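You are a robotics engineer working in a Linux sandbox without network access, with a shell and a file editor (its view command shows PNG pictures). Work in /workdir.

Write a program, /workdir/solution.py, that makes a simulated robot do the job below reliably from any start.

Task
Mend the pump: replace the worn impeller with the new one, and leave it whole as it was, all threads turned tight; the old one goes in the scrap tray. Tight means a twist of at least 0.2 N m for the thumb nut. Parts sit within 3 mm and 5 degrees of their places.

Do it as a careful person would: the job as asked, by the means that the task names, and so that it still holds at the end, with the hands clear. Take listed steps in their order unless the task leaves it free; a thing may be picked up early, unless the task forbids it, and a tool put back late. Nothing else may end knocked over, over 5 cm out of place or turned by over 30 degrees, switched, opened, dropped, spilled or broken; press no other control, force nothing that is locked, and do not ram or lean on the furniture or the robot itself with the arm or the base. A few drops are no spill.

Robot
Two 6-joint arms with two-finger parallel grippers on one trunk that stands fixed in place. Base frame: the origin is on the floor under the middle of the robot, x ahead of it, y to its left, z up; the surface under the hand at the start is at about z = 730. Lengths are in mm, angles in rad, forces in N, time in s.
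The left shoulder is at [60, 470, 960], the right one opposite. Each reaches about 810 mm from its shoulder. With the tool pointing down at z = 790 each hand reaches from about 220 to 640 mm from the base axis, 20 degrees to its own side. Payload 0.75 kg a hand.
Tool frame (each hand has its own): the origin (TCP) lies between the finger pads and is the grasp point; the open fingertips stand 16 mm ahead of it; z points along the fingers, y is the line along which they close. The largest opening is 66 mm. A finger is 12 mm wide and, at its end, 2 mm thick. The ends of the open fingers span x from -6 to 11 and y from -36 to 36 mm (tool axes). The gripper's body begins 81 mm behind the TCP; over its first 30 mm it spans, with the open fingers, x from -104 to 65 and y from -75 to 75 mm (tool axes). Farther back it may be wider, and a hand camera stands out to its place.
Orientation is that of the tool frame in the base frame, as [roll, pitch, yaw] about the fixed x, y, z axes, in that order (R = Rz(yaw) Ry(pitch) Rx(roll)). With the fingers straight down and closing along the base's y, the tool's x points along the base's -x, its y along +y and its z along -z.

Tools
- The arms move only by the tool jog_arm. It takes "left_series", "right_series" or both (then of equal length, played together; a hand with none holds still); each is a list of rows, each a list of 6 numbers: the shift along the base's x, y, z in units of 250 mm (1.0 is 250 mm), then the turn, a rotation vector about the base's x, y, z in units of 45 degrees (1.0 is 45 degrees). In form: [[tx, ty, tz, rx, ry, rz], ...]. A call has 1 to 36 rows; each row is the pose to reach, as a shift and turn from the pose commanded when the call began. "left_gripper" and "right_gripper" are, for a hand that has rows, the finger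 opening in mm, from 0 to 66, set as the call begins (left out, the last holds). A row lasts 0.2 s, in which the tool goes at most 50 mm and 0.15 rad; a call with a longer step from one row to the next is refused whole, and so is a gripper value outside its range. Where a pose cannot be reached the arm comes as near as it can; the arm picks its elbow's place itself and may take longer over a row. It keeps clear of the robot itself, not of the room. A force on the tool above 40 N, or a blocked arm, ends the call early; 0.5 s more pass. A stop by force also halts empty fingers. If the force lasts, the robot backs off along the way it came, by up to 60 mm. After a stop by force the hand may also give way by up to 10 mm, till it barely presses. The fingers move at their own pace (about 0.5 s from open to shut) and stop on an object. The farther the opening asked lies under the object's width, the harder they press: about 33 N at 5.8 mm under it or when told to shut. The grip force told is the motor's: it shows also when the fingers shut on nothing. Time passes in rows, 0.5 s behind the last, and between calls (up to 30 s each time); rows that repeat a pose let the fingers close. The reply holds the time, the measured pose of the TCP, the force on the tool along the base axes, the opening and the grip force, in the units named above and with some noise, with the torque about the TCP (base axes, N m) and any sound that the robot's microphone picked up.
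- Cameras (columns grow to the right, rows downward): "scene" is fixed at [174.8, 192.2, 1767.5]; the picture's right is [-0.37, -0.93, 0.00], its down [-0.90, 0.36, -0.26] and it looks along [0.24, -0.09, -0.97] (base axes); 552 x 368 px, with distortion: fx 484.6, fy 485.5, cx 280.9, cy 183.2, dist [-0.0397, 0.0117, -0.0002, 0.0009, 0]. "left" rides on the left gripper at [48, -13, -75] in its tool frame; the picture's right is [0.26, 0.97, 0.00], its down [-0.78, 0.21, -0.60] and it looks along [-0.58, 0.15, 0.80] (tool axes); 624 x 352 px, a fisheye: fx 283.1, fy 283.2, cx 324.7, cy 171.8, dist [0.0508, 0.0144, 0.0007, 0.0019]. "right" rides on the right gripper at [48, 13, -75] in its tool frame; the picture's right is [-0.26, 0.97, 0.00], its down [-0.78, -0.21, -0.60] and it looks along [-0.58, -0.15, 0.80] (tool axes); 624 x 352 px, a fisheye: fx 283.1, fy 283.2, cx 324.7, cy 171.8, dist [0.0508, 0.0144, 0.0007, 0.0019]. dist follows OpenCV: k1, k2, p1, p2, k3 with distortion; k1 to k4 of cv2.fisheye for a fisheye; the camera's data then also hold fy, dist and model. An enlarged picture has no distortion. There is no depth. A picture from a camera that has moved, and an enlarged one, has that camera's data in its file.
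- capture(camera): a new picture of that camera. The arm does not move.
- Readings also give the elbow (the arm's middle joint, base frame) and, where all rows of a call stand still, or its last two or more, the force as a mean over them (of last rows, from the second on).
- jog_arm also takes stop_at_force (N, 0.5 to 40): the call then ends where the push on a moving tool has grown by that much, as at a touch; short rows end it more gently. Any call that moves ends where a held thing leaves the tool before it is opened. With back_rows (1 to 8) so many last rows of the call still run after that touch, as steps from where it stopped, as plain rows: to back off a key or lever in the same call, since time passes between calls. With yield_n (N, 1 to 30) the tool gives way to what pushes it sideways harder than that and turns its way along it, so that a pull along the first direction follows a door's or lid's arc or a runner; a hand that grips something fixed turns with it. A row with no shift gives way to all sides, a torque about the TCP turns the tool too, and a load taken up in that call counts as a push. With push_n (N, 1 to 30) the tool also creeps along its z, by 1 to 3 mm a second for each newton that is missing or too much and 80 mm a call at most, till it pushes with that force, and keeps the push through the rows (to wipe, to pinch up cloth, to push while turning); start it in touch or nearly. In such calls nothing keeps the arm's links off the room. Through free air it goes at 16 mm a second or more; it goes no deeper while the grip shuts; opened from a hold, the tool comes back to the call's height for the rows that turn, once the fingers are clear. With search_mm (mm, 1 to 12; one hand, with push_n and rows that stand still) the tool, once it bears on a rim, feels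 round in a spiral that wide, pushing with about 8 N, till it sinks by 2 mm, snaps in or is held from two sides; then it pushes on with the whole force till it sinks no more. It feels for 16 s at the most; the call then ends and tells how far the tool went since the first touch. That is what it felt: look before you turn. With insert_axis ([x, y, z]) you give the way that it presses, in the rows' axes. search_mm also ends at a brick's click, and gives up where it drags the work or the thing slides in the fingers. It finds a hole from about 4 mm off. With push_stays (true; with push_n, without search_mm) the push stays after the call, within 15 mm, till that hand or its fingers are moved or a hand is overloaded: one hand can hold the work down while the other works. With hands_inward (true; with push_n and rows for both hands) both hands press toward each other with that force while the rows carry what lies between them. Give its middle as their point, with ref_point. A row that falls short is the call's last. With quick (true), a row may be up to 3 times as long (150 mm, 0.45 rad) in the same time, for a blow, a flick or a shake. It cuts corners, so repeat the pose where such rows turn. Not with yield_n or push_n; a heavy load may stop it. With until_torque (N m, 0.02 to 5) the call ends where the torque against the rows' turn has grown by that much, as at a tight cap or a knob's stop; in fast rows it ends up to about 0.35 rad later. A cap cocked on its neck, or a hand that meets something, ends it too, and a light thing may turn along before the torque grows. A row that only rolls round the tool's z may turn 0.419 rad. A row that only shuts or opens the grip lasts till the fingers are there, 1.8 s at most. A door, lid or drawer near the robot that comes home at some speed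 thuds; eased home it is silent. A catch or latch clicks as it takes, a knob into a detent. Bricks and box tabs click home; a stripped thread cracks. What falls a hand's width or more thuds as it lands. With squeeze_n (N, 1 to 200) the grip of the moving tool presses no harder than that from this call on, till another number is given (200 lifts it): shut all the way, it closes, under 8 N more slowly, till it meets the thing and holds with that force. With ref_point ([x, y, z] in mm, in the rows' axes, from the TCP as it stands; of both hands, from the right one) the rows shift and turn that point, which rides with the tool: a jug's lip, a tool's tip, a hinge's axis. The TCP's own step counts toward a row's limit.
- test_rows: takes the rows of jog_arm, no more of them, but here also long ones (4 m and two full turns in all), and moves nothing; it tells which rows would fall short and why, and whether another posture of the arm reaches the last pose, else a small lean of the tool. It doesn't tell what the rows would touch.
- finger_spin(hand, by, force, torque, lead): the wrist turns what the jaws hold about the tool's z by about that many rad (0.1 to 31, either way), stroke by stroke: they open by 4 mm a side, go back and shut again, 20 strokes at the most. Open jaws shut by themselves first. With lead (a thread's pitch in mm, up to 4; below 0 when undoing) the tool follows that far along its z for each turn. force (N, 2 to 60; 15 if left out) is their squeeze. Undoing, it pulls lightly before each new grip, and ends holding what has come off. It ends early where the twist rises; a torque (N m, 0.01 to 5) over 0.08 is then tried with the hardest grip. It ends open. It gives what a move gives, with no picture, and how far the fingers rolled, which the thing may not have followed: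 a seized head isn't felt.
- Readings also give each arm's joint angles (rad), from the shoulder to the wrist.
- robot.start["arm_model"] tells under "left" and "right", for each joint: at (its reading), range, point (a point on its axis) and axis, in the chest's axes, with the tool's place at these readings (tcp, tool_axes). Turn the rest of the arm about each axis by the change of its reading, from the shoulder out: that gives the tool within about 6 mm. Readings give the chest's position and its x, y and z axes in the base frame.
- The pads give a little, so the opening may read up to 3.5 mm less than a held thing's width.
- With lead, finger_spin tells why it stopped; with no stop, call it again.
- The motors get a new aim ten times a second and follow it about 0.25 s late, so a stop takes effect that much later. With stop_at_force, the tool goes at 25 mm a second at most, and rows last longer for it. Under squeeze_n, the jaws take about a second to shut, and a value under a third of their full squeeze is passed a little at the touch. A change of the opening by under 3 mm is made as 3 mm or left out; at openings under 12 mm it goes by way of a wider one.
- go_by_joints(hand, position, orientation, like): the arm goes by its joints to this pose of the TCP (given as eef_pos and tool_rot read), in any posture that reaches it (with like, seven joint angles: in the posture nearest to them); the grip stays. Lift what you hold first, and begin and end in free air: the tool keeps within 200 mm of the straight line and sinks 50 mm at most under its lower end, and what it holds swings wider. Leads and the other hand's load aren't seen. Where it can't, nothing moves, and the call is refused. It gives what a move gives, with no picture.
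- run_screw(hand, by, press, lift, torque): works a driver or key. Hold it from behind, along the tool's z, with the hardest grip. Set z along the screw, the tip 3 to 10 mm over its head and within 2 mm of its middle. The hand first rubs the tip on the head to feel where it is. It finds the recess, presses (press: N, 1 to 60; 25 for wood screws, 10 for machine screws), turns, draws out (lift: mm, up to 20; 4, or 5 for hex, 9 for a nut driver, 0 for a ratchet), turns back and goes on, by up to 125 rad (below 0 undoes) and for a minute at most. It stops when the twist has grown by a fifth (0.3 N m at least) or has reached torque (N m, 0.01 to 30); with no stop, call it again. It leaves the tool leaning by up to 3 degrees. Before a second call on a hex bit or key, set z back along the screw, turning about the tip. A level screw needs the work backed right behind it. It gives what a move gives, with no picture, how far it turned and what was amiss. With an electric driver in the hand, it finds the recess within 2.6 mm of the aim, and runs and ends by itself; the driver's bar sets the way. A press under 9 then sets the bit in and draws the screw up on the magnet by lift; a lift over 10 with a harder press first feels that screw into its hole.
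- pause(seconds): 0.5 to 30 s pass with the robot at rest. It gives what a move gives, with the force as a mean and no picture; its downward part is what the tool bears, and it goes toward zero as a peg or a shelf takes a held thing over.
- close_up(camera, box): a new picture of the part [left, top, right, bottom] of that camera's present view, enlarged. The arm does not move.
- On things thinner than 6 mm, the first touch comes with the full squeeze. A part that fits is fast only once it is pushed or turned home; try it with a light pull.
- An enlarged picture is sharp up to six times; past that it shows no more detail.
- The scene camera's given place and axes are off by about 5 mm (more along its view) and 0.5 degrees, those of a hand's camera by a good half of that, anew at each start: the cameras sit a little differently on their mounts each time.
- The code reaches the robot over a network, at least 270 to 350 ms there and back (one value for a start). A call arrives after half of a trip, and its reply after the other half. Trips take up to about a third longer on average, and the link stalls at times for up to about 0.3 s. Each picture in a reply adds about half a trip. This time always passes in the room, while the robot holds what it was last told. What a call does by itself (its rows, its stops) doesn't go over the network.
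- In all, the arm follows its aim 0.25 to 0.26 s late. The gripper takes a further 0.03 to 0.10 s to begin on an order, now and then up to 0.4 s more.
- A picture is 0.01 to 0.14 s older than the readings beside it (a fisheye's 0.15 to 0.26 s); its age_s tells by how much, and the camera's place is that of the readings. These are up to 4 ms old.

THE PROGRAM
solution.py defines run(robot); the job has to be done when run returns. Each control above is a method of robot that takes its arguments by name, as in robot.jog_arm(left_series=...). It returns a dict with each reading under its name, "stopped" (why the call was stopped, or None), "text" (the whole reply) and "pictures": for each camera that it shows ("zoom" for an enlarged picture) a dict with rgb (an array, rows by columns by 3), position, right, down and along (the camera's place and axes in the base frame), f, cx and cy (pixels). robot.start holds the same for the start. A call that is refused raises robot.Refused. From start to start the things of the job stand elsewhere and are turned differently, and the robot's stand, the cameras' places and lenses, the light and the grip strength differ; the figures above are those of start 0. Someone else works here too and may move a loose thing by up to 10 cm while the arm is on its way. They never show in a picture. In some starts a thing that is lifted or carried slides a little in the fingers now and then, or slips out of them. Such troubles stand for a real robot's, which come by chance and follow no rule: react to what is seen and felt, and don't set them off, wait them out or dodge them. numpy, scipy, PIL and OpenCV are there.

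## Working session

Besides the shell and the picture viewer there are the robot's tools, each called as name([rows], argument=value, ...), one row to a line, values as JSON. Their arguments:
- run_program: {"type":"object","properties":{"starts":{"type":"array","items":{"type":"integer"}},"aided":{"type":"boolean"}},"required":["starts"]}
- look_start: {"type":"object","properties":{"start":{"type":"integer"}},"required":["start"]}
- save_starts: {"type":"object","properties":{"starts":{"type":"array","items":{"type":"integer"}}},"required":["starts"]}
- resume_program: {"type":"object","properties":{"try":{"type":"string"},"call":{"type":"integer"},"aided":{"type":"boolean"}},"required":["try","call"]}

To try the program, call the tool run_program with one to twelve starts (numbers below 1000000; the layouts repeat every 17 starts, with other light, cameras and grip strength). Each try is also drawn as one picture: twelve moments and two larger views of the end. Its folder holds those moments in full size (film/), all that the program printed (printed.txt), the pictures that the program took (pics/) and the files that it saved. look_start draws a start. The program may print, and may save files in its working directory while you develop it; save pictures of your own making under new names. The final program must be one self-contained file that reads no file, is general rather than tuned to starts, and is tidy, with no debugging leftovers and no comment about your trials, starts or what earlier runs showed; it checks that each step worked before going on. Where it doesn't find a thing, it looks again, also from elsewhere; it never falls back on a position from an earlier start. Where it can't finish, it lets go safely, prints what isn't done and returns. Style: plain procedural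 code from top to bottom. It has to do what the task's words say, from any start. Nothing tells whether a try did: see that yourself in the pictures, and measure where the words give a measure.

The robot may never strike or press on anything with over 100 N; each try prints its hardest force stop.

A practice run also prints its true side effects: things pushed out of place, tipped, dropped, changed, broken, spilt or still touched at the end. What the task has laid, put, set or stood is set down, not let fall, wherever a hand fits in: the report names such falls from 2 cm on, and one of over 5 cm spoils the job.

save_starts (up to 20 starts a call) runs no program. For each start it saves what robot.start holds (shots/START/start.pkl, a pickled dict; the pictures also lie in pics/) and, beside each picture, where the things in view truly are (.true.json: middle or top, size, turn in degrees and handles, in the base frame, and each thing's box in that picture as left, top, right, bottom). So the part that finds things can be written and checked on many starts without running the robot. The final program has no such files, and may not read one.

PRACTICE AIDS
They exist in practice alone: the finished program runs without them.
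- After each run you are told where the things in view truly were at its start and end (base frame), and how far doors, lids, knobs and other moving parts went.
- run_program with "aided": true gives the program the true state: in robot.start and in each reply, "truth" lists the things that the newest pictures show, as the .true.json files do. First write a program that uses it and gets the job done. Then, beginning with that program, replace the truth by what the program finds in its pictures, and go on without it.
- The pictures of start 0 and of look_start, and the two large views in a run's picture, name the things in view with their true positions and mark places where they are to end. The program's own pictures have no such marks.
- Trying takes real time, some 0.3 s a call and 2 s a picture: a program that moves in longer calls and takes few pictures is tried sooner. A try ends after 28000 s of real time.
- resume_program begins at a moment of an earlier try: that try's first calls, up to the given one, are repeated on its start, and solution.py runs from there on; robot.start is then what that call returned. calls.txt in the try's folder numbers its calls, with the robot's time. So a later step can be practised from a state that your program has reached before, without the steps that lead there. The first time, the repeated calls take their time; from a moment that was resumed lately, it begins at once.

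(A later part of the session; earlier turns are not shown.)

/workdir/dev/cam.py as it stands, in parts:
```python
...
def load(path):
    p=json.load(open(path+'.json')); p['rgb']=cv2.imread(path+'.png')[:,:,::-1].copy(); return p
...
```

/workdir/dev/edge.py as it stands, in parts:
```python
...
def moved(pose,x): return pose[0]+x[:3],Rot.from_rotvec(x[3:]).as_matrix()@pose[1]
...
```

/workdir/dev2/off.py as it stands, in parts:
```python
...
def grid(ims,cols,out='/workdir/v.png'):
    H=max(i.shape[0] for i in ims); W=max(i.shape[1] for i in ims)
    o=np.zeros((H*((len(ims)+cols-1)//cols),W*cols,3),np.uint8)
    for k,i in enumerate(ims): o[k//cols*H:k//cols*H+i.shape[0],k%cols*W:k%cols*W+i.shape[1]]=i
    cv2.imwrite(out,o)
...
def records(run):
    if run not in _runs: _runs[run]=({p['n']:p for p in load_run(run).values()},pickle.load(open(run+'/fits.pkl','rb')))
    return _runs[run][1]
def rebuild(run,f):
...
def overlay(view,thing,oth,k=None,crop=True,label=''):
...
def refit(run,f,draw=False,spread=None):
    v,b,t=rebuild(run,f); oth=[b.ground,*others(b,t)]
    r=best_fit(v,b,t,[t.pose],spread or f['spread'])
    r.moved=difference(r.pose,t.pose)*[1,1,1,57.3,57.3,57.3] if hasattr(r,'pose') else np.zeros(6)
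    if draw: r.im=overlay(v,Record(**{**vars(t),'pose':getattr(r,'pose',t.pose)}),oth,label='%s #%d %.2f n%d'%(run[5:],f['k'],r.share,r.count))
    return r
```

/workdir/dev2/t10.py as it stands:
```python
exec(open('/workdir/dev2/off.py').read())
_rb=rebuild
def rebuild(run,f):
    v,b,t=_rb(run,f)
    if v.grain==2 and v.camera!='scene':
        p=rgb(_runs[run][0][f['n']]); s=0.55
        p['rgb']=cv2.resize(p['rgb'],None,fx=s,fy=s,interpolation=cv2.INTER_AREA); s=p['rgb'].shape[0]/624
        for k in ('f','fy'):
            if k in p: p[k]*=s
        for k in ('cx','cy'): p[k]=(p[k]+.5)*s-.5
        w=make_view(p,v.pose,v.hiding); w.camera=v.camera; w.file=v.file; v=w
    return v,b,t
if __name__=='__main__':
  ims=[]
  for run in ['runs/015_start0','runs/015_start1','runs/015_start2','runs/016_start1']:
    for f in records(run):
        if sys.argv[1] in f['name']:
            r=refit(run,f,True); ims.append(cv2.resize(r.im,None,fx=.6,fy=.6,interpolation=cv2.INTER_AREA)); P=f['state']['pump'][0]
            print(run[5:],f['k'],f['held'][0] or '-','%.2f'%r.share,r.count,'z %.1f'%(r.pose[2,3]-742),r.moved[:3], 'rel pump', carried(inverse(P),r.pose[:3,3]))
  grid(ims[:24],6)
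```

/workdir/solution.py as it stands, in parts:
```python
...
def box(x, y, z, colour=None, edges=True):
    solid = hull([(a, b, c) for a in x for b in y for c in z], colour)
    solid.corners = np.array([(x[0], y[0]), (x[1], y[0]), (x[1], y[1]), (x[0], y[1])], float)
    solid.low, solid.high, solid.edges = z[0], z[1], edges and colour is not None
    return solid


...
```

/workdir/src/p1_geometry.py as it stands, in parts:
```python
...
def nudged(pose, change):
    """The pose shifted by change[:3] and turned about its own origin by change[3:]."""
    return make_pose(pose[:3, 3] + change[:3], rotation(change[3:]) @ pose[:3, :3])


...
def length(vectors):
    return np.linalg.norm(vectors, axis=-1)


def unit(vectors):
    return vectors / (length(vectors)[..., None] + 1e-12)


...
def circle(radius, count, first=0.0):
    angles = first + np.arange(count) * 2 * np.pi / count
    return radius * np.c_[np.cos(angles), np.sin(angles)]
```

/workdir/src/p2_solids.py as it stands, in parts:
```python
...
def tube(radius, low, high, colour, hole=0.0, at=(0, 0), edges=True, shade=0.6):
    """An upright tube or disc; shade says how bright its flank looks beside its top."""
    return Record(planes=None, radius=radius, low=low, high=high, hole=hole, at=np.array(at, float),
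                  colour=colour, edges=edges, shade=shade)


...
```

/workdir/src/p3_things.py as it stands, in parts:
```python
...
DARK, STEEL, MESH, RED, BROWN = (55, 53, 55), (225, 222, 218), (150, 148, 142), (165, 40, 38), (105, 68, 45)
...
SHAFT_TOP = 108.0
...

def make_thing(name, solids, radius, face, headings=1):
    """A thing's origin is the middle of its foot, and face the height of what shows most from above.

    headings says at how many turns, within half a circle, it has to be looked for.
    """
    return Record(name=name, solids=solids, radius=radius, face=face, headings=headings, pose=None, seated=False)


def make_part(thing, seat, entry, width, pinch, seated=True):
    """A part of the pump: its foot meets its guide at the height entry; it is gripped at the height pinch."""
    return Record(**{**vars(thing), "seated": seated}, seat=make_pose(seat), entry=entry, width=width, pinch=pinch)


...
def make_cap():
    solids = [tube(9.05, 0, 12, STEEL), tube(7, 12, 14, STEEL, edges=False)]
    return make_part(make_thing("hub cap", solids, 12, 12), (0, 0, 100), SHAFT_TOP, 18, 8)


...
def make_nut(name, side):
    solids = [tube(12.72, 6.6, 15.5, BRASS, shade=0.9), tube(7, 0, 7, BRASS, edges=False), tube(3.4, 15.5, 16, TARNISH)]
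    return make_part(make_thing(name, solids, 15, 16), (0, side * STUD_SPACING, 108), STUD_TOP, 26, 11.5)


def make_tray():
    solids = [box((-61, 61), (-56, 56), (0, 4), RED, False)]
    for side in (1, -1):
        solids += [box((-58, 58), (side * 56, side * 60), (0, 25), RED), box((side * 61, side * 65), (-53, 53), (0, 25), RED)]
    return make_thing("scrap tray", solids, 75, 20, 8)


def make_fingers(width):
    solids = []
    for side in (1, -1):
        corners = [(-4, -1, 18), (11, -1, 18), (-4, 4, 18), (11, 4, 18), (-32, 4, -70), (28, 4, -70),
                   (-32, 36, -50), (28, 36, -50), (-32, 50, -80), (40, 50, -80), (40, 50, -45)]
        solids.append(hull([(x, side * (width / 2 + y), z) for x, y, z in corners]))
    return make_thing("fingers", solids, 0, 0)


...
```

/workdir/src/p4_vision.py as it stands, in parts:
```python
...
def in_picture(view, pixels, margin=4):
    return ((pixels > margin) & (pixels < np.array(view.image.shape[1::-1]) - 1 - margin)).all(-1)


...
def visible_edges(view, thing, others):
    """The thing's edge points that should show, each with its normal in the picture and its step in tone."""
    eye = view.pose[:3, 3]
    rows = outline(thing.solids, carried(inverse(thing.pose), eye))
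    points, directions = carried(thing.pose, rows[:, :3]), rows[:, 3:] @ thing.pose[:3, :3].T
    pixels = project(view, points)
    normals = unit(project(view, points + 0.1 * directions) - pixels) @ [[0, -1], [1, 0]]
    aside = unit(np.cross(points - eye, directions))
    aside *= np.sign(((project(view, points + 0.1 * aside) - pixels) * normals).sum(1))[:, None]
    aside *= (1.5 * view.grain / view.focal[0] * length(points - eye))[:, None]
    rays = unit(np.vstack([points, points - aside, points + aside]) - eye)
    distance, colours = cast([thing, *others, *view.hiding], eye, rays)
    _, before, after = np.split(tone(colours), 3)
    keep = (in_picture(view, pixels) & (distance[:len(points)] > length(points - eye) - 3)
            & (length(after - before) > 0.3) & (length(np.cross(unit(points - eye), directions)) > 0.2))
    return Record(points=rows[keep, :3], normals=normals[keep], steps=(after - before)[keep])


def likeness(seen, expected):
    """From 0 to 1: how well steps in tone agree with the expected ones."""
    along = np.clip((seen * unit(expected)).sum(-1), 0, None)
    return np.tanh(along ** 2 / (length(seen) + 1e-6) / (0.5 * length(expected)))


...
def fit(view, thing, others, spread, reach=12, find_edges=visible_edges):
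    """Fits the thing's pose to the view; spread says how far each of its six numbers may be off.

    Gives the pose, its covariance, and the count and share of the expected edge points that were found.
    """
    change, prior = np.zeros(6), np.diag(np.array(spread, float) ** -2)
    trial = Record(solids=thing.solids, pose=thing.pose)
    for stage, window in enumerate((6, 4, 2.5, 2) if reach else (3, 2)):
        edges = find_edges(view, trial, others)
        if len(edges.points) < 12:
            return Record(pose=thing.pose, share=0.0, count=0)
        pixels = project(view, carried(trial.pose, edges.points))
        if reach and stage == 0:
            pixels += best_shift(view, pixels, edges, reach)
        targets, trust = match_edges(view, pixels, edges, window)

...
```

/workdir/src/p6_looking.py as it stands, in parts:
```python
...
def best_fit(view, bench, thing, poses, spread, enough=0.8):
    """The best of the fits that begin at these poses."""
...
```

View /workdir/v.png

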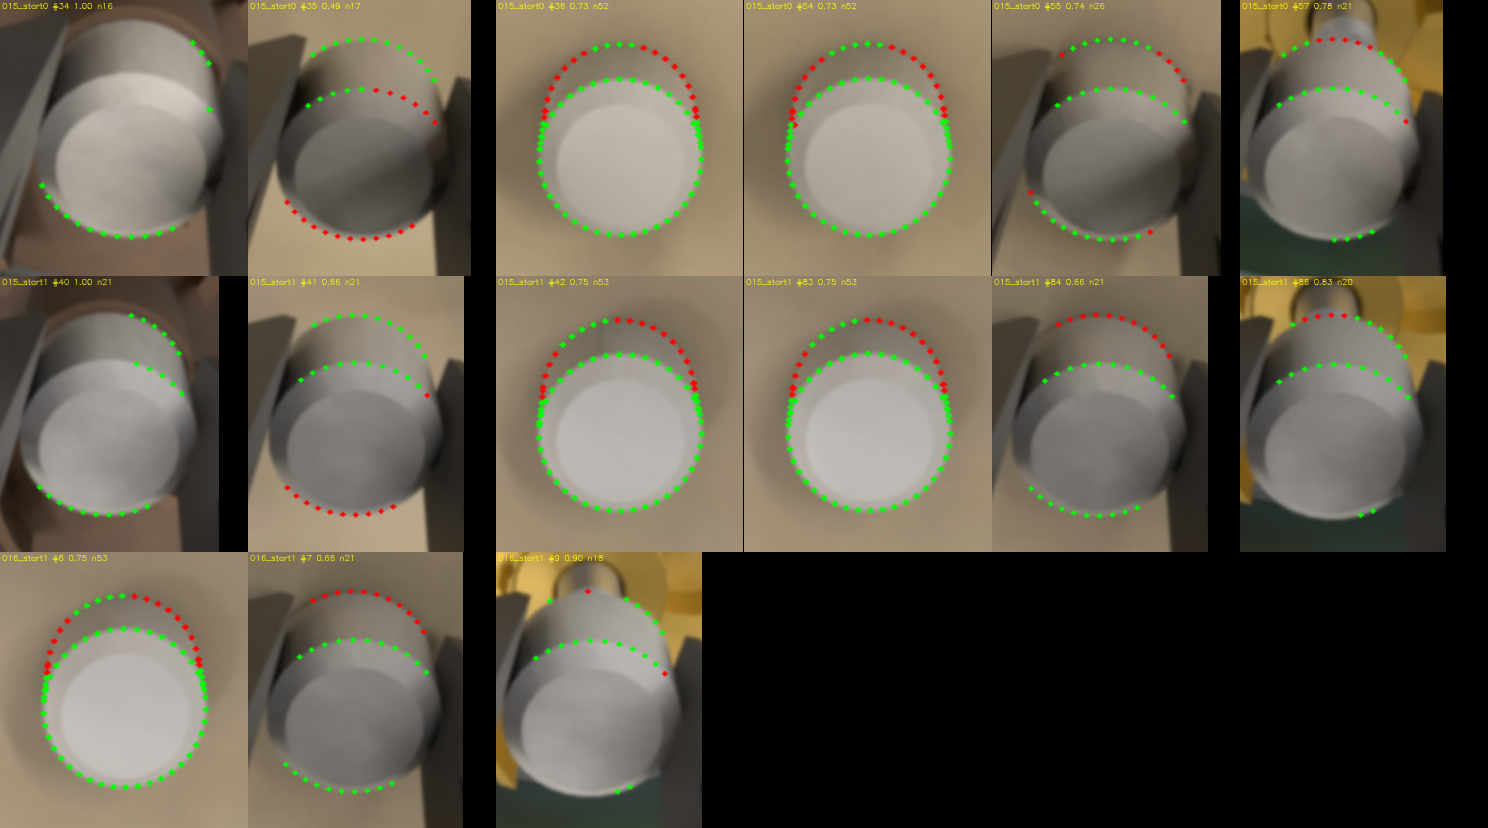

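```bash
cd /workdir; python3 - <<'E'
p='/workdir/src/p3_things.py'; s=open(p).read()
s=s.replace('''    solids = [tube(9.05, 0, 12, STEEL), tube(7, 12, 14, STEEL, edges=False)]
    return make_part(make_thing("hub cap", solids, 12, 12), (0, 0, 100), SHAFT_TOP, 18, 8)''','''    solids = [tube(9.05, 0, 12, STEEL), tube(7, 13.9, 14, STEEL)]
    return make_part(make_thing("hub cap", solids, 12, 12, shiny=True), (0, 0, 100), SHAFT_TOP, 18, 8)''')
s=s.replace("def make_thing(name, solids, radius, face, headings=1):","def make_thing(name, solids, radius, face, headings=1, shiny=False):")
s=s.replace("headings=headings, pose=None, seated=False)","headings=headings, shiny=shiny,\n                  pose=None, seated=False)")
open(p,'w').write(s)
p='/workdir/src/p4_vision.py'; s=open(p).read()
s=s.replace('''    keep = (in_picture(view, pixels) & (distance[:len(points)] > length(points - eye) - 3)
            & (length(after - before) > 0.3) & (length(np.cross(unit(points - eye), directions)) > 0.2))
    return Record(points=rows[keep, :3], normals=normals[keep], steps=(after - before)[keep])''','''    keep = (in_picture(view, pixels) & (distance[:len(points)] > length(points - eye) - 3)
            & (length(np.cross(unit(points - eye), directions)) > 0.2))
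    if not thing.shiny:
        keep &= length(after - before) > 0.3
    return Record(points=rows[keep, :3], normals=normals[keep], steps=(after - before)[keep] * (not thing.shiny))''')
s=s.replace("steps=(after - before)[keep] * (not thing.shiny))","steps=np.nan_to_num(after - before)[keep] * (not thing.shiny))")
s=s.replace('''    """From 0 to 1: how well steps in tone agree with the expected ones."""
    along = np.clip((seen * unit(expected)).sum(-1), 0, None)
    return np.tanh(along ** 2 / (length(seen) + 1e-6) / (0.5 * length(expected)))''','''    """From 0 to 1: how well steps in tone agree with the expected ones. Where zero is expected, any step does."""
    along = np.clip((seen * unit(expected)).sum(-1), 0, None)
    agreement = along ** 2 / (length(seen) + 1e-6) / (0.5 * length(expected) + 1e-6)
    return np.tanh(np.where(length(expected) > 0, agreement, length(seen) / 0.15))''')
s=s.replace("    trial = Record(solids=thing.solids, pose=thing.pose)\n    for stage","    trial = Record(**vars(thing))\n    for stage")
open(p,'w').write(s)
E
python3 dev2/t10.py cap
```

```text
015_start0 34 hub cap 0.90 77 z 100.6 [ 0.51 -0.01  0.13] rel pump [  0.75  -0.05 100.37]
015_start0 35 hub cap 0.91 79 z 32.8 [0.44 0.19 0.14] rel pump [ 77.03 180.46  32.54]
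015_start0 36 - 0.99 110 z -0.2 [ 0.46  0.32 -0.64] rel pump [ 76.35 179.59  -0.42]
015_start0 54 - 0.98 109 z -0.4 [-0.06 -0.07 -0.12] rel pump [ 75.79 179.8   -0.43]
015_start0 55 hub cap 0.90 77 z 0.0 [0.15 0.23 0.47] rel pump [ 76.05 180.18  -0.04]
015_start0 57 hub cap 0.89 76 z 123.3 [0.36 0.12 0.34] rel pump [  1.3   -1.68 123.19]
015_start1 40 hub cap 0.94 78 z 100.3 [0.31 0.25 0.22] rel pump [  0.57   0.1  100.21]
015_start1 41 hub cap 0.94 78 z 30.1 [0.23 0.33 0.22] rel pump [ 72.81 179.45  30.04]
015_start1 42 - 0.99 110 z 0.7 [0.09 0.69 0.73] rel pump [ 73.82 179.55   0.62]
015_start1 83 - 0.96 107 z 0.8 [ 0.08 -0.44  0.04] rel pump [ 74.35 178.87   0.66]
015_start1 84 hub cap 0.96 79 z 0.9 [0.03 0.42 0.25] rel pump [ 74.3  178.93   0.8 ]
015_start1 86 hub cap 0.89 73 z 122.0 [0.1  0.43 0.29] rel pump [  0.68   0.2  121.9 ]
016_start1 6 - 0.97 108 z 0.7 [ 0.12 -0.55 -0.01] rel pump [ 73.93 178.8    0.86]
016_start1 7 hub cap 0.98 82 z 1.4 [0.24 0.35 0.82] rel pump [ 74.52 179.36   1.58]
016_start1 9 hub cap 0.88 74 z 120.8 [0.31 0.31 0.82] rel pump [  0.4   -0.47 120.12]
```

View /workdir/v.png

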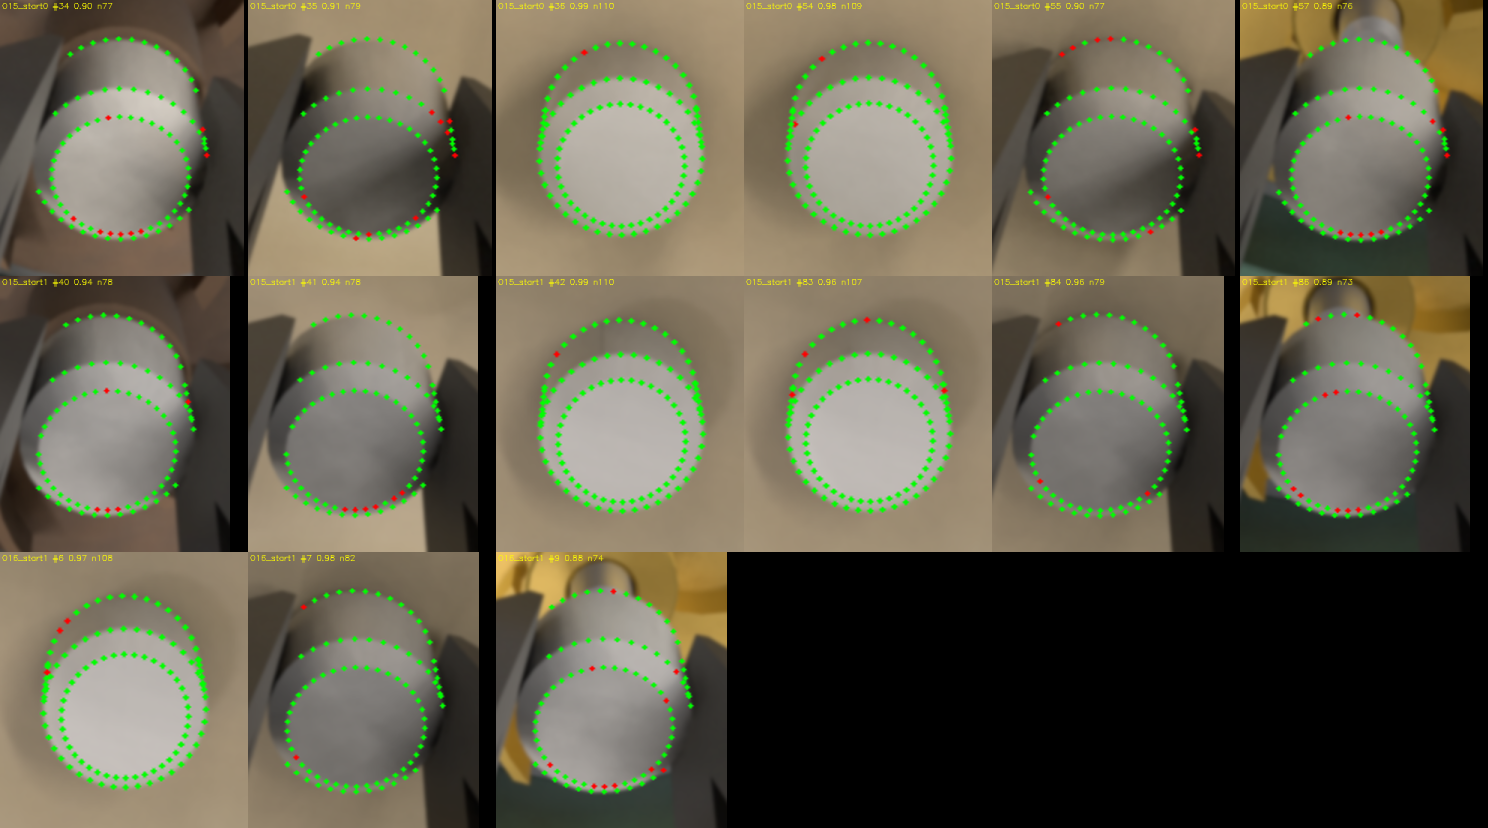

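```bash
cd /workdir; python3 - <<'E'
p='/workdir/src/p3_things.py'; s=open(p).read()
a=s.index('def make_tray'); b=s.index('def make_fingers')
s=s[:a]+'''def make_tray():
    solids = [box((-58, 58), (-53, 53), (0, 4), RED, False)]
    for side in (1, -1):
        for x, y in (((-57, 57), (side * 56, side * 60)), ((side * 61, side * 65), (-52, 52))):
            solids += [box(x, y, (23, 25), RED), box(np.multiply(x, 0.96), np.multiply(y, 0.96), (0, 23), RED, False)]
    for solid in solids:
        solid.shade = 0.9
    return make_thing("scrap tray", solids, 75, 20, 8)


'''+s[b:]
open(p,'w').write(s)
E
python3 dev2/t10.py tray
```

```text
015_start0 2 - 0.82 231 z -14.9 [ -0.07  -0.53 -14.94] rel pump [ -91.17 -268.01  -14.94]
015_start0 3 - 0.92 258 z 0.1 [-1.6   1.53  0.1 ] rel pump [ -92.7  -265.94    0.1 ]
015_start0 4 - 0.92 258 z 0.1 [-1.62  1.54  0.13] rel pump [ -92.72 -265.94    0.13]
015_start0 39 worn impeller 0.86 71 z 0.3 [ 0.85 -0.64  0.31] rel pump [ -91.28 -268.53    0.23]
015_start0 40 worn impeller 0.88 245 z -16.4 [ -0.03  -0.87 -16.41] rel pump [ -92.68 -267.46  -16.49]
015_start0 41 worn impeller 0.93 259 z 0.0 [-1.59  1.51  0.02] rel pump [ -94.22 -265.07   -0.06]
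015_start0 42 worn impeller 0.92 258 z 0.0 [-1.58  1.51  0.01] rel pump [ -94.22 -265.07   -0.07]
015_start0 43 worn impeller 0.87 68 z 0.2 [ 0.58 -1.38  0.23] rel pump [ -91.35 -269.21    0.15]
015_start0 44 worn impeller 0.89 251 z -16.9 [ -0.1   -0.97 -16.91] rel pump [ -92.75 -267.56  -16.99]
015_start0 45 worn impeller 0.93 259 z 0.1 [-1.6   1.53  0.07] rel pump [ -94.23 -265.05   -0.01]
015_start0 46 worn impeller 0.92 257 z 0.0 [-1.59  1.51  0.02] rel pump [ -94.22 -265.07   -0.06]
015_start0 47 worn impeller 0.86 69 z 0.5 [ 0.56 -1.34  0.46] rel pump [ -91.43 -269.19    0.38]
015_start1 5 - 0.88 195 z 4.5 [-9.1  -0.29  4.46] rel pump [ -93.53 -270.56    4.46]
015_start1 6 - 0.86 190 z 4.4 [-7.1 -0.3  4.4] rel pump [ -91.53 -270.57    4.4 ]
015_start1 7 - 0.86 191 z 4.4 [-7.05 -0.3   4.42] rel pump [ -91.48 -270.58    4.42]
015_start1 8 - 0.55 121 z -0.2 [-10.23   4.74  -0.18] rel pump [ -94.64 -265.52   -0.18]
015_start1 72 - 0.87 73 z 0.2 [ 0.75 -1.43  0.16] rel pump [ -91.62 -271.35    0.45]
015_start2 5 - 0.83 155 z -0.3 [-6.67  3.17 -0.31] rel pump [ -92.3  -268.62   -0.31]
015_start2 6 - 0.83 154 z 0.1 [-6.76  2.58  0.08] rel pump [ -92.39 -269.22    0.08]
015_start2 7 - 0.80 126 z -0.2 [-5.29  2.57 -0.19] rel pump [ -90.92 -269.23   -0.19]
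015_start2 8 - 0.56 118 z -0.2 [-9.11 -1.73 -0.17] rel pump [ -94.74 -273.53   -0.17]
```

View /workdir/v.png

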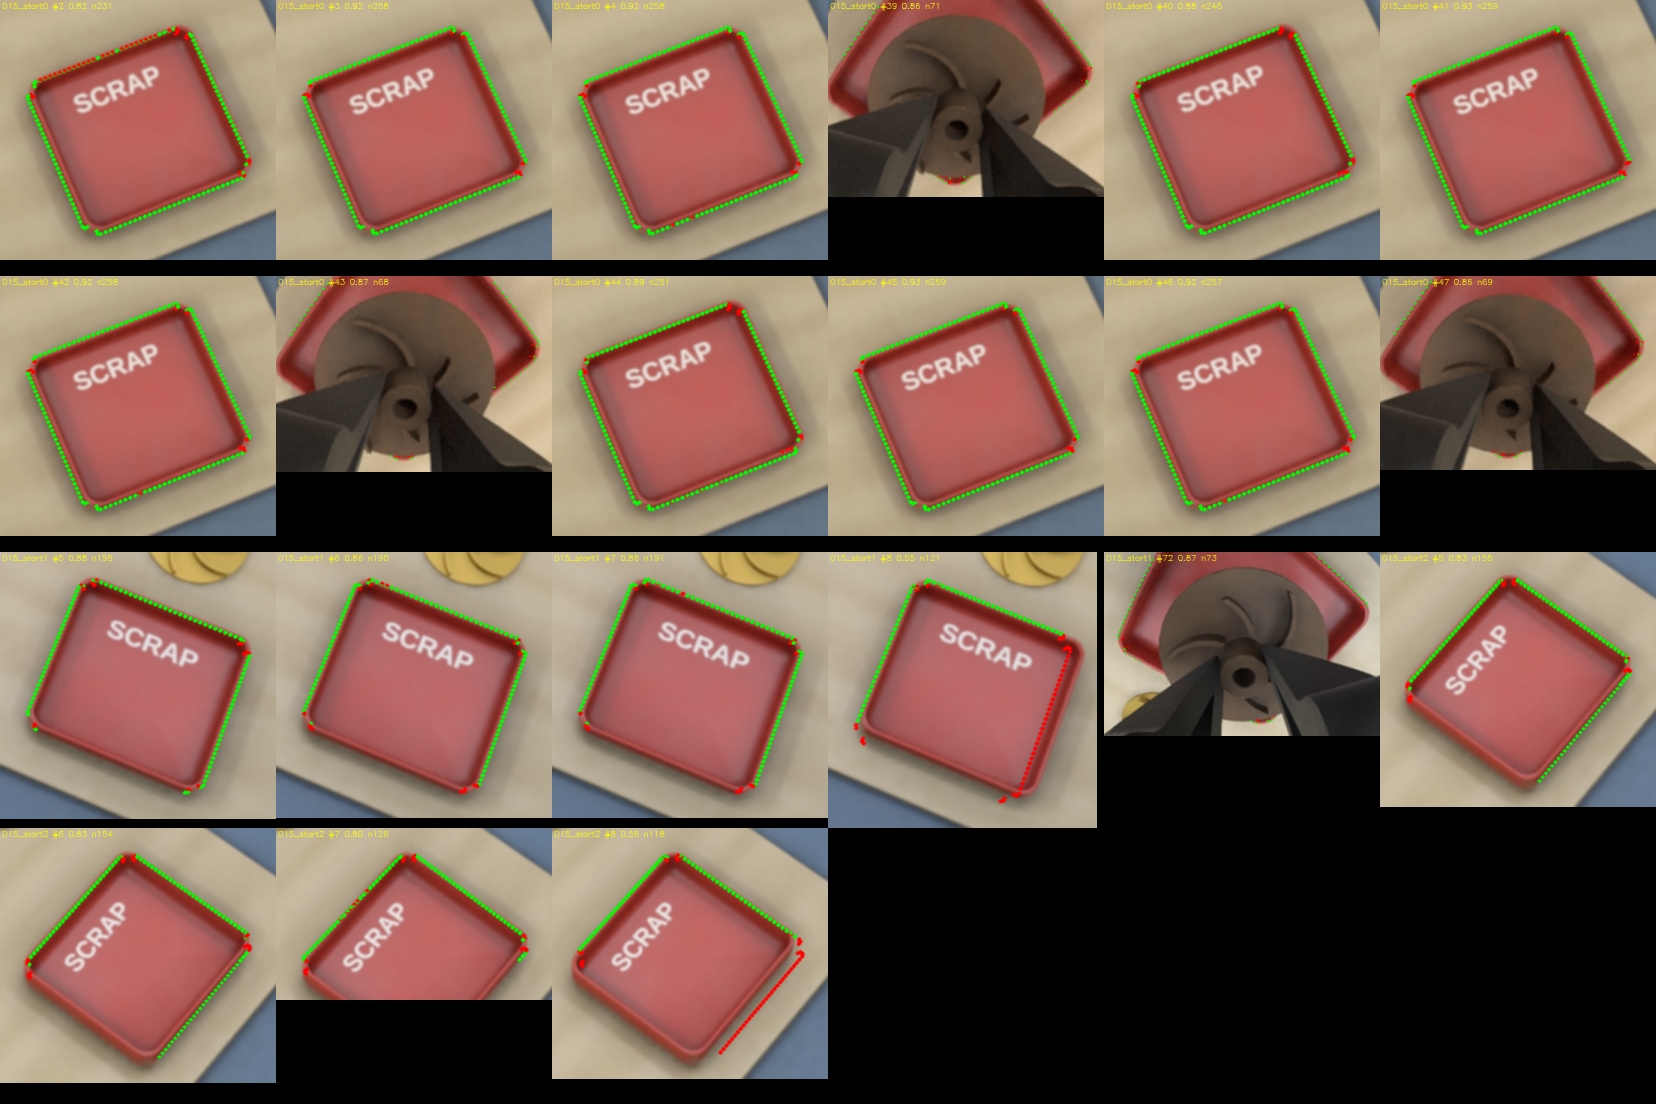

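```bash
cd /workdir; sed -i 's/np.multiply(y, 0.96), (0, 23), RED, False)/np.multiply(y, 0.96), (0, 23), RED)/' src/p3_things.py; for s in 0.93 0.945 0.96 0.975; do sed -i -E "s/np.multiply\(x, [0-9.]+\), np.multiply\(y, [0-9.]+\)/np.multiply(x, $s), np.multiply(y, $s)/" src/p3_things.py; echo $s; python3 dev2/t10.py tray | awk '{print $2":"$(NF-15)"/"$0}' | grep -E "start1 (5|8|72) |start2 (5|8) |start0 (3|39) " | cut -d/ -f2- | cut -c1-70; done; cat dev2/t5.py dev2/t6.py | head -50
```

```text
0.93
015_start0 3 - 0.87 260 z 0.1 [-1.6   1.53  0.1 ] rel pump [ -92.7  -2
015_start0 39 worn impeller 0.74 73 z 0.3 [ 0.85 -0.68  0.29] rel pump
015_start1 5 - 0.87 282 z 6.0 [-10.02  -0.21   5.98] rel pump [ -94.45
015_start1 8 - 0.44 143 z -0.5 [-3.9  -6.02 -0.48] rel pump [ -88.35 -
015_start1 72 - 0.67 73 z 0.2 [ 0.72 -1.44  0.22] rel pump [ -91.65 -2
015_start2 5 - 0.83 239 z -0.4 [-6.68  2.96 -0.38] rel pump [ -92.31 -
015_start2 8 - 0.46 120 z 0.1 [-9.2  -1.56  0.12] rel pump [ -94.83 -2
0.945
015_start0 3 - 0.90 293 z -0.2 [-1.55  1.41 -0.2 ] rel pump [ -92.65 -
015_start0 39 worn impeller 0.79 73 z 0.4 [ 0.83 -0.71  0.37] rel pump
015_start1 5 - 0.83 226 z 5.2 [-7.62 -0.26  5.18] rel pump [ -92.05 -2
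015_start1 8 - 0.42 127 z -0.3 [-10.22   4.74  -0.31] rel pump [ -94.6
015_start1 72 - 0.78 73 z 0.2 [ 0.72 -1.46  0.22] rel pump [ -91.64 -2
015_start2 5 - 0.78 215 z -1.8 [-6.36  1.63 -1.8 ] rel pump [ -92.   -
015_start2 8 - 0.54 155 z 0.6 [-1.72 -1.02  0.56] rel pump [ -87.35 -2
0.96
015_start0 3 - 0.91 322 z -0.4 [-1.46  1.37 -0.44] rel pump [ -92.56 -
015_start0 39 worn impeller 0.82 72 z 0.4 [ 0.81 -0.7   0.37] rel pump
015_start1 5 - 0.85 227 z 3.8 [-6.6  -0.34  3.79] rel pump [ -91.03 -2
015_start1 8 - 0.47 125 z -0.1 [-10.28   4.74  -0.14] rel pump [ -94.6
015_start1 72 - 0.81 72 z 0.2 [ 0.74 -1.39  0.21] rel pump [ -91.63 -2
015_start2 5 - 0.75 212 z 0.3 [-6.9   1.26  0.35] rel pump [ -92.53 -2
015_start2 8 - 0.43 121 z -0.5 [-9.02 -1.96 -0.46] rel pump [ -94.65 -
0.975
015_start0 3 - 0.79 282 z -1.2 [-1.43  1.13 -1.17] rel pump [ -92.54 -
015_start0 39 worn impeller 0.69 74 z 0.4 [ 0.85 -0.68  0.36] rel pump
015_start1 5 - 0.57 317 z -11.4 [ -1.26  -2.75 -11.45] rel pump [ -85.
015_start1 8 - 0.46 178 z 0.6 [-10.54   1.8    0.57] rel pump [ -94.96
015_start1 72 - 0.74 75 z 0.2 [ 0.73 -1.41  0.2 ] rel pump [ -91.63 -2
015_start2 5 - 0.72 179 z -2.0 [-3.71  2.25 -2.01] rel pump [ -89.34 -
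015_start2 8 - 0.52 121 z -0.3 [-9.08 -1.59 -0.26] rel pump [ -94.71 -
import pickle,sys,numpy as np
exec(open('solution.py').read().split('# ================================================================ DEV ONLY')[0])
np.set_printoptions(precision=4,suppress=True,linewidth=170)
L=pickle.load(open('runs/012_start0/log.pkl','rb'))
for a,b in zip(L,L[1:]):
    if b['name']=='close_up' and b['kw']['camera']=='left':
        p,z=a['r']['pictures']['left'],b['r']['pictures']['zoom']
        T=inverse(given_pose(p))@given_pose(z)
        box=b['kw']['box']; 
        v=Record(pose=np.eye(4),model='fisheye',focal=np.array([p['f'],p['fy']]),middle=np.array([p['cx'],p['cy']]),lens=np.array(p['dist']))
        print(box,rotation_vector(T[:3,:3]),T[:3,3],project(v,T[:3,2]*100),np.add(box[:2],box[2:])/2,z['f'],z['cx'],z['cy'],T[:3,0],T[:3,1], [k for k in b['r']],z.get('age_s'))
exec(open('/workdir/dev2/off.py').read())
_,S=pickle.load(open('runs/013_start0/state_cover.pkl','rb')); left=S['left']; P=S['bench'].pump.pose[:3,3]; print(P)
A,B,C=[load_run('runs/0%d_start0'%k) for k in (12,13,14)]
def m(name,R,n,off,r,dr=1.2): print(name,n,off,r,circ(arm_view(left,R[n]),P+off,r,dr))
for R,n in((A,148),(B,150)):
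    m('cover disc',R,n,[0,0,104],55.7); m('boss out',R,n,[0,0,122],22); m('boss in',R,n,[0,0,122],15); m('boss foot',R,n,[0,0,104],22)
m('cover disc',B,166,[50,290,6],55.7,2);m('boss out',B,166,[50,290,24],22);m('boss in',B,166,[50,290,24],15)
for s in(1,-1): m('cover hole',B,166,[50,290+s*66,6],4); m('bar hole',A,143,[-68.5,290.5+s*66,4],4)
m('strainer top',A,143,[-68.5,290.5,33],27)
for R,n in((B,170),(C,195),(B,194)):
    m('rim out',R,n,[0,0,98],56); m('rim in',R,n,[0,0,98],46,2); m('floor',R,n,[0,0,76],46,2); m('disc',R,n,[0,0,81],40)
m('hub',C,195,[0,0,100],10); m('bore',C,195,[0,0,100],4.5,.7); m('shaft',C,195,[0,0,108],4,.7)
m('cap',B,178,[0,0,112],9,.7); m('cap top',B,178,[0,0,114],7,.7); m('cap',C,190,[70.8,180,12],9,.7); m('cap top',C,190,[70.8,180,14],7,.7)
m('nut',A,67,[-70,180,15],12.7,.7); m('nut bore',A,67,[-70,180,16],3.5,.7)
ims=[rectify(arm_view(left,B[166]),P+[50,290,6],80,4,5),rectify(arm_view(left,A[143]),P+[-68.5,290.5,4],80,4,5),rectify(arm_view(left,C[195]),P+[0,0,100],20,16,1),
 rectify(arm_view(left,C[190]),P+[70.8,180,14],20,16,1),rectify(arm_view(left,A[67]),P+[-70,180,16],20,16,1),rectify(arm_view(left,B[170]),P+[0,0,98],80,4,5)]
grid(ims,3)
```

```bash
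cd /workdir; sed -i -E "s/np.multiply\(x, [0-9.]+\), np.multiply\(y, [0-9.]+\)/np.multiply(x, 0.95), np.multiply(y, 0.95)/; s/tube\(12.72, 6.6/tube(12.75, 6.6/" src/p3_things.py; grep "new imp" runs/015_start3/dev.txt | cut -c1-200; python3 - <<'E'
import pickle
L=pickle.load(open('/workdir/runs/016_start1/log.pkl','rb'))
for l in L:
    if 'snap' in l['r'].get('text',''): print({k:v for k,v in l['r'].items() if k not in('text','truth') and not k.startswith(('right','left_'))})
E
cat > dev2/t11.py <<'E'
exec(open('/workdir/dev2/off.py').read())
run='runs/015_start3'; f=[f for f in records(run) if 'new' in f['name']][0]; v,b,t=rebuild(run,f); ims=[]
for d in [(0,0),*circle(.25,4)]:
    r=best_fit(v,b,t,[nudged(t.pose,np.r_[0,0,0,d,0])],(20,20,6,.3,.3,.1)); print(d,r.share,r.count,r.pose[:3,3],np.degrees(r.pose[:2,2]))
    ims.append(overlay(v,Record(**{**vars(t),'pose':r.pose}),[b.ground]))
ims.append(cv2.resize(cv2.imread(v.file),(460,460)))
grid(ims,3)
E
python3 dev2/t11.py
```

```text
[8 13s] FIND_FROM_AFAR new impeller
[10 13s]   fit 9 new impeller share 0.44 n 75 (624.2 -140.1 742.7 | h 0.5 tilt 0.0 -0.0) moved [ 8.73 -1.48  0.74  0.    0.02  0.46] [(624.0, -146.0, 752.0, -8.0, 17)]
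[11 13s]   fit 10 new impeller share 0.08 n 14 (881.3 802.7 741.7 | h -0.0 tilt -0.0 -0.0) moved [-8.47  0.68 -0.27  0.   -0.   -0.  ] [(624.0, -146.0, 752.0, -8.0, 17)]
RuntimeError: no new impeller
{'stopped': None, 't': 650.0, "left joints allow a turn about the tool's z of": [2.967, -2.967], 'chest position': [0.0, -0.1, 960.0], 'chest axes': [[1.0, 0.0, 0.0001], [0.0, 1.0, 0.0], [-0.0001, 0.0, 1.0]], 'heard': 'snap', 'pictures': {}}
(0, 0) 0.6790123456790124 110 [ 616.32 -140.02  745.03] [14.87 -0.02]
[0.25 0.  ] 0.6855345911949685 109 [ 616.14 -139.97  745.19] [15.11 -0.1 ]
[0.   0.25] 0.6932515337423313 113 [ 616.21 -140.01  745.14] [15.31 -0.09]
[-0.25  0.  ] 0.6790123456790124 110 [ 616.21 -139.99  745.14] [15.07  0.06]
[-0.   -0.25] 0.4188034188034188 49 [ 609.83 -141.26  741.76] [-15.06  -2.44]
```

View /workdir/v.png

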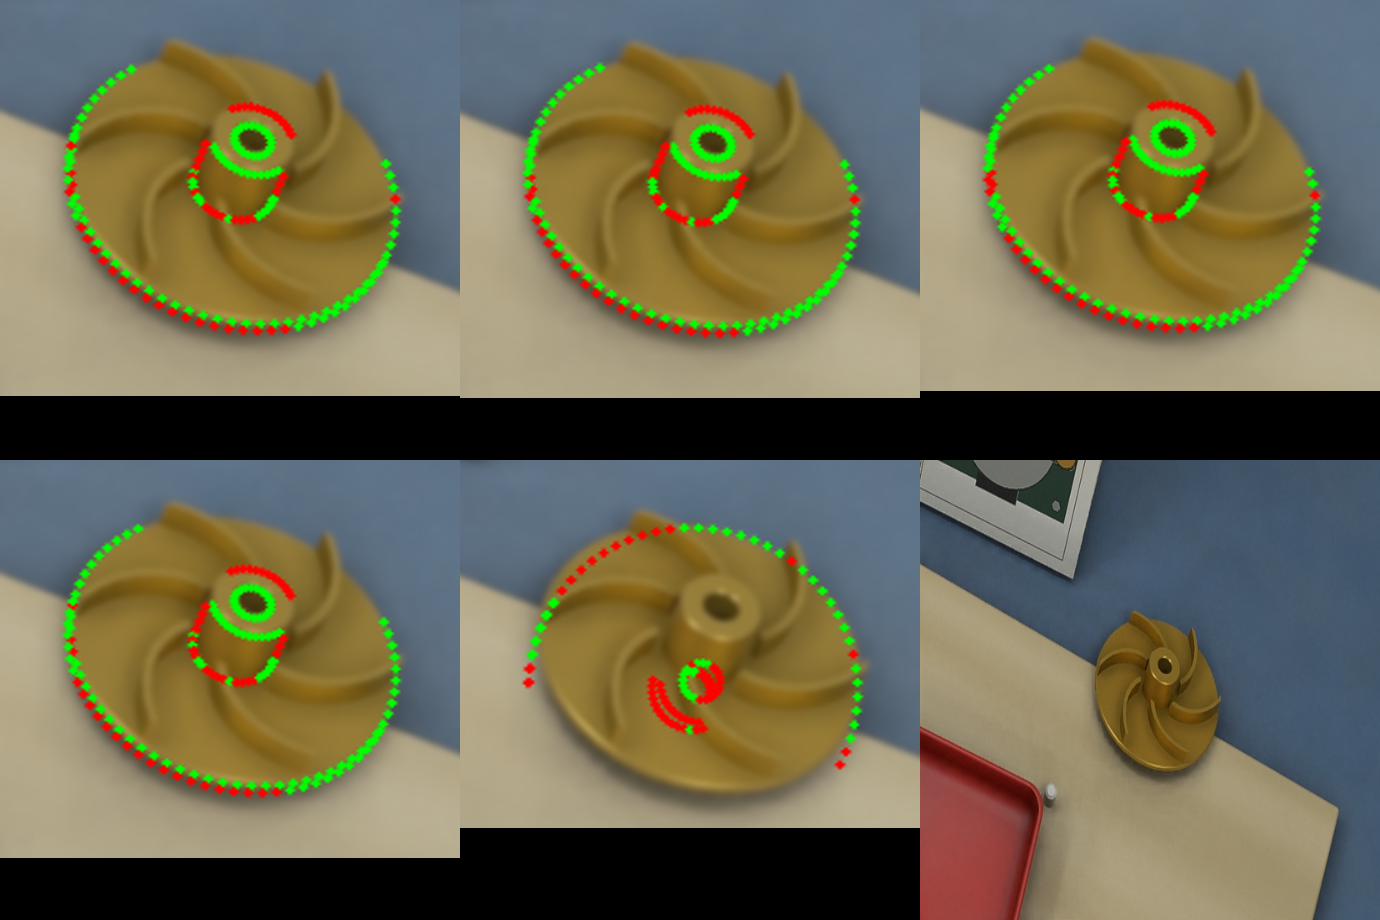

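```bash
cd /workdir; cat > dev2/t12.py <<'E'
__name__='x'
exec(open('/workdir/dev2/t10.py').read())
import collections
R=collections.defaultdict(list)
for run in ['runs/015_start0','runs/015_start1','runs/015_start2','runs/016_start1']:
    for f in records(run):
        if f['name'] in f['held']:
            T=f['fingers'][0][:3,:3]
            for tag,sp in (('tight',(1.5,1.5,1.5,.01,.01,.03)),('loose',(4,4,4,.1,.1,.1))):
                r=refit(run,f,False,sp); R[f['name'].split()[-1] if 'nut' in f['name'] else f['name'],tag].append(np.r_[r.moved[:3]@T,r.moved[3:]@T,r.share,r.count])
for k in sorted(R): a=np.array(R[k]); print(k,len(a),a.mean(0),a.std(0)[:7],'min',a[:,6:].min(0))
E
python3 dev2/t12.py; python3 - <<'E'
import json,glob
print([ [t['yaw'] for t in json.load(open('/workdir/shots/%d/pics/000_scene.true.json'%k))['things'] if t['name']=='coolant pump'] for k in range(17)])
E
```

```text
('cover', 'loose') 8 [-0.34  0.21  0.06 -0.03 -0.29 -0.03  0.73 88.88] [0.38 0.1  0.56 0.26 0.49 0.13 0.06] min [ 0.66 47.  ]
('cover', 'tight') 8 [-0.31  0.18 -0.01 -0.01 -0.21 -0.03  0.75 90.88] [0.34 0.08 0.47 0.11 0.24 0.13 0.05] min [ 0.69 49.  ]
('hub cap', 'loose') 10 [-0.29  0.45 -0.21 -0.29 -0.76  0.    0.92 76.6 ] [0.23 0.07 0.29 0.1  0.09 0.   0.03] min [ 0.87 72.  ]
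('hub cap', 'tight') 10 [-0.09  0.35 -0.37  0.01 -0.26  0.    0.92 77.3 ] [0.21 0.07 0.24 0.03 0.06 0.   0.03] min [ 0.88 73.  ]
('new impeller', 'loose') 8 [-0.31  0.06 -0.12 -0.18 -0.41 -0.    0.7  66.  ] [0.43 0.14 0.54 0.38 0.94 0.01 0.06] min [ 0.59 51.  ]
('new impeller', 'tight') 8 [-0.29  0.08  0.2  -0.03 -0.01  0.    0.69 65.38] [0.37 0.11 0.53 0.06 0.12 0.   0.06] min [ 0.62 55.  ]
('nut', 'loose') 14 [ 0.48  0.22 -0.44 -0.24  0.77  0.01  0.84 38.14] [0.34 0.18 0.69 0.79 0.98 0.03 0.07] min [ 0.73 33.  ]
('nut', 'tight') 14 [ 0.19  0.17 -0.18 -0.    0.01  0.    0.81 36.71] [0.26 0.12 0.42 0.02 0.03 0.   0.06] min [ 0.74 34.  ]
('strainer', 'loose') 7 [ -0.07  -0.09  -0.93   0.28   0.02   0.13   0.82 197.71] [0.16 0.08 0.66 0.18 0.16 0.14 0.03] min [  0.78 184.  ]
('strainer', 'tight') 7 [ -0.13  -0.02  -0.87   0.16  -0.02   0.06   0.83 195.29] [0.12 0.07 0.61 0.1  0.09 0.12 0.03] min [  0.79 179.  ]
('worn impeller', 'loose') 4 [ 0.06  0.03 -0.99 -0.04 -0.86  0.    0.82 73.75] [0.13 0.07 0.6  0.31 0.79 0.01 0.09] min [ 0.69 52.  ]
('worn impeller', 'tight') 4 [ 0.04  0.13 -0.19 -0.02 -0.09  0.    0.78 70.5 ] [0.11 0.15 0.46 0.09 0.09 0.   0.12] min [ 0.63 43.  ]
[[-90.0], [-90.0], [-90.0], [-90.0], [-90.0], [-90.0], [-90.0], [-90.0], [-90.0], [-90.0], [-90.0], [-90.0], [-90.0], [-90.0], [-90.0], [-90.0], [-90.0]]
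```

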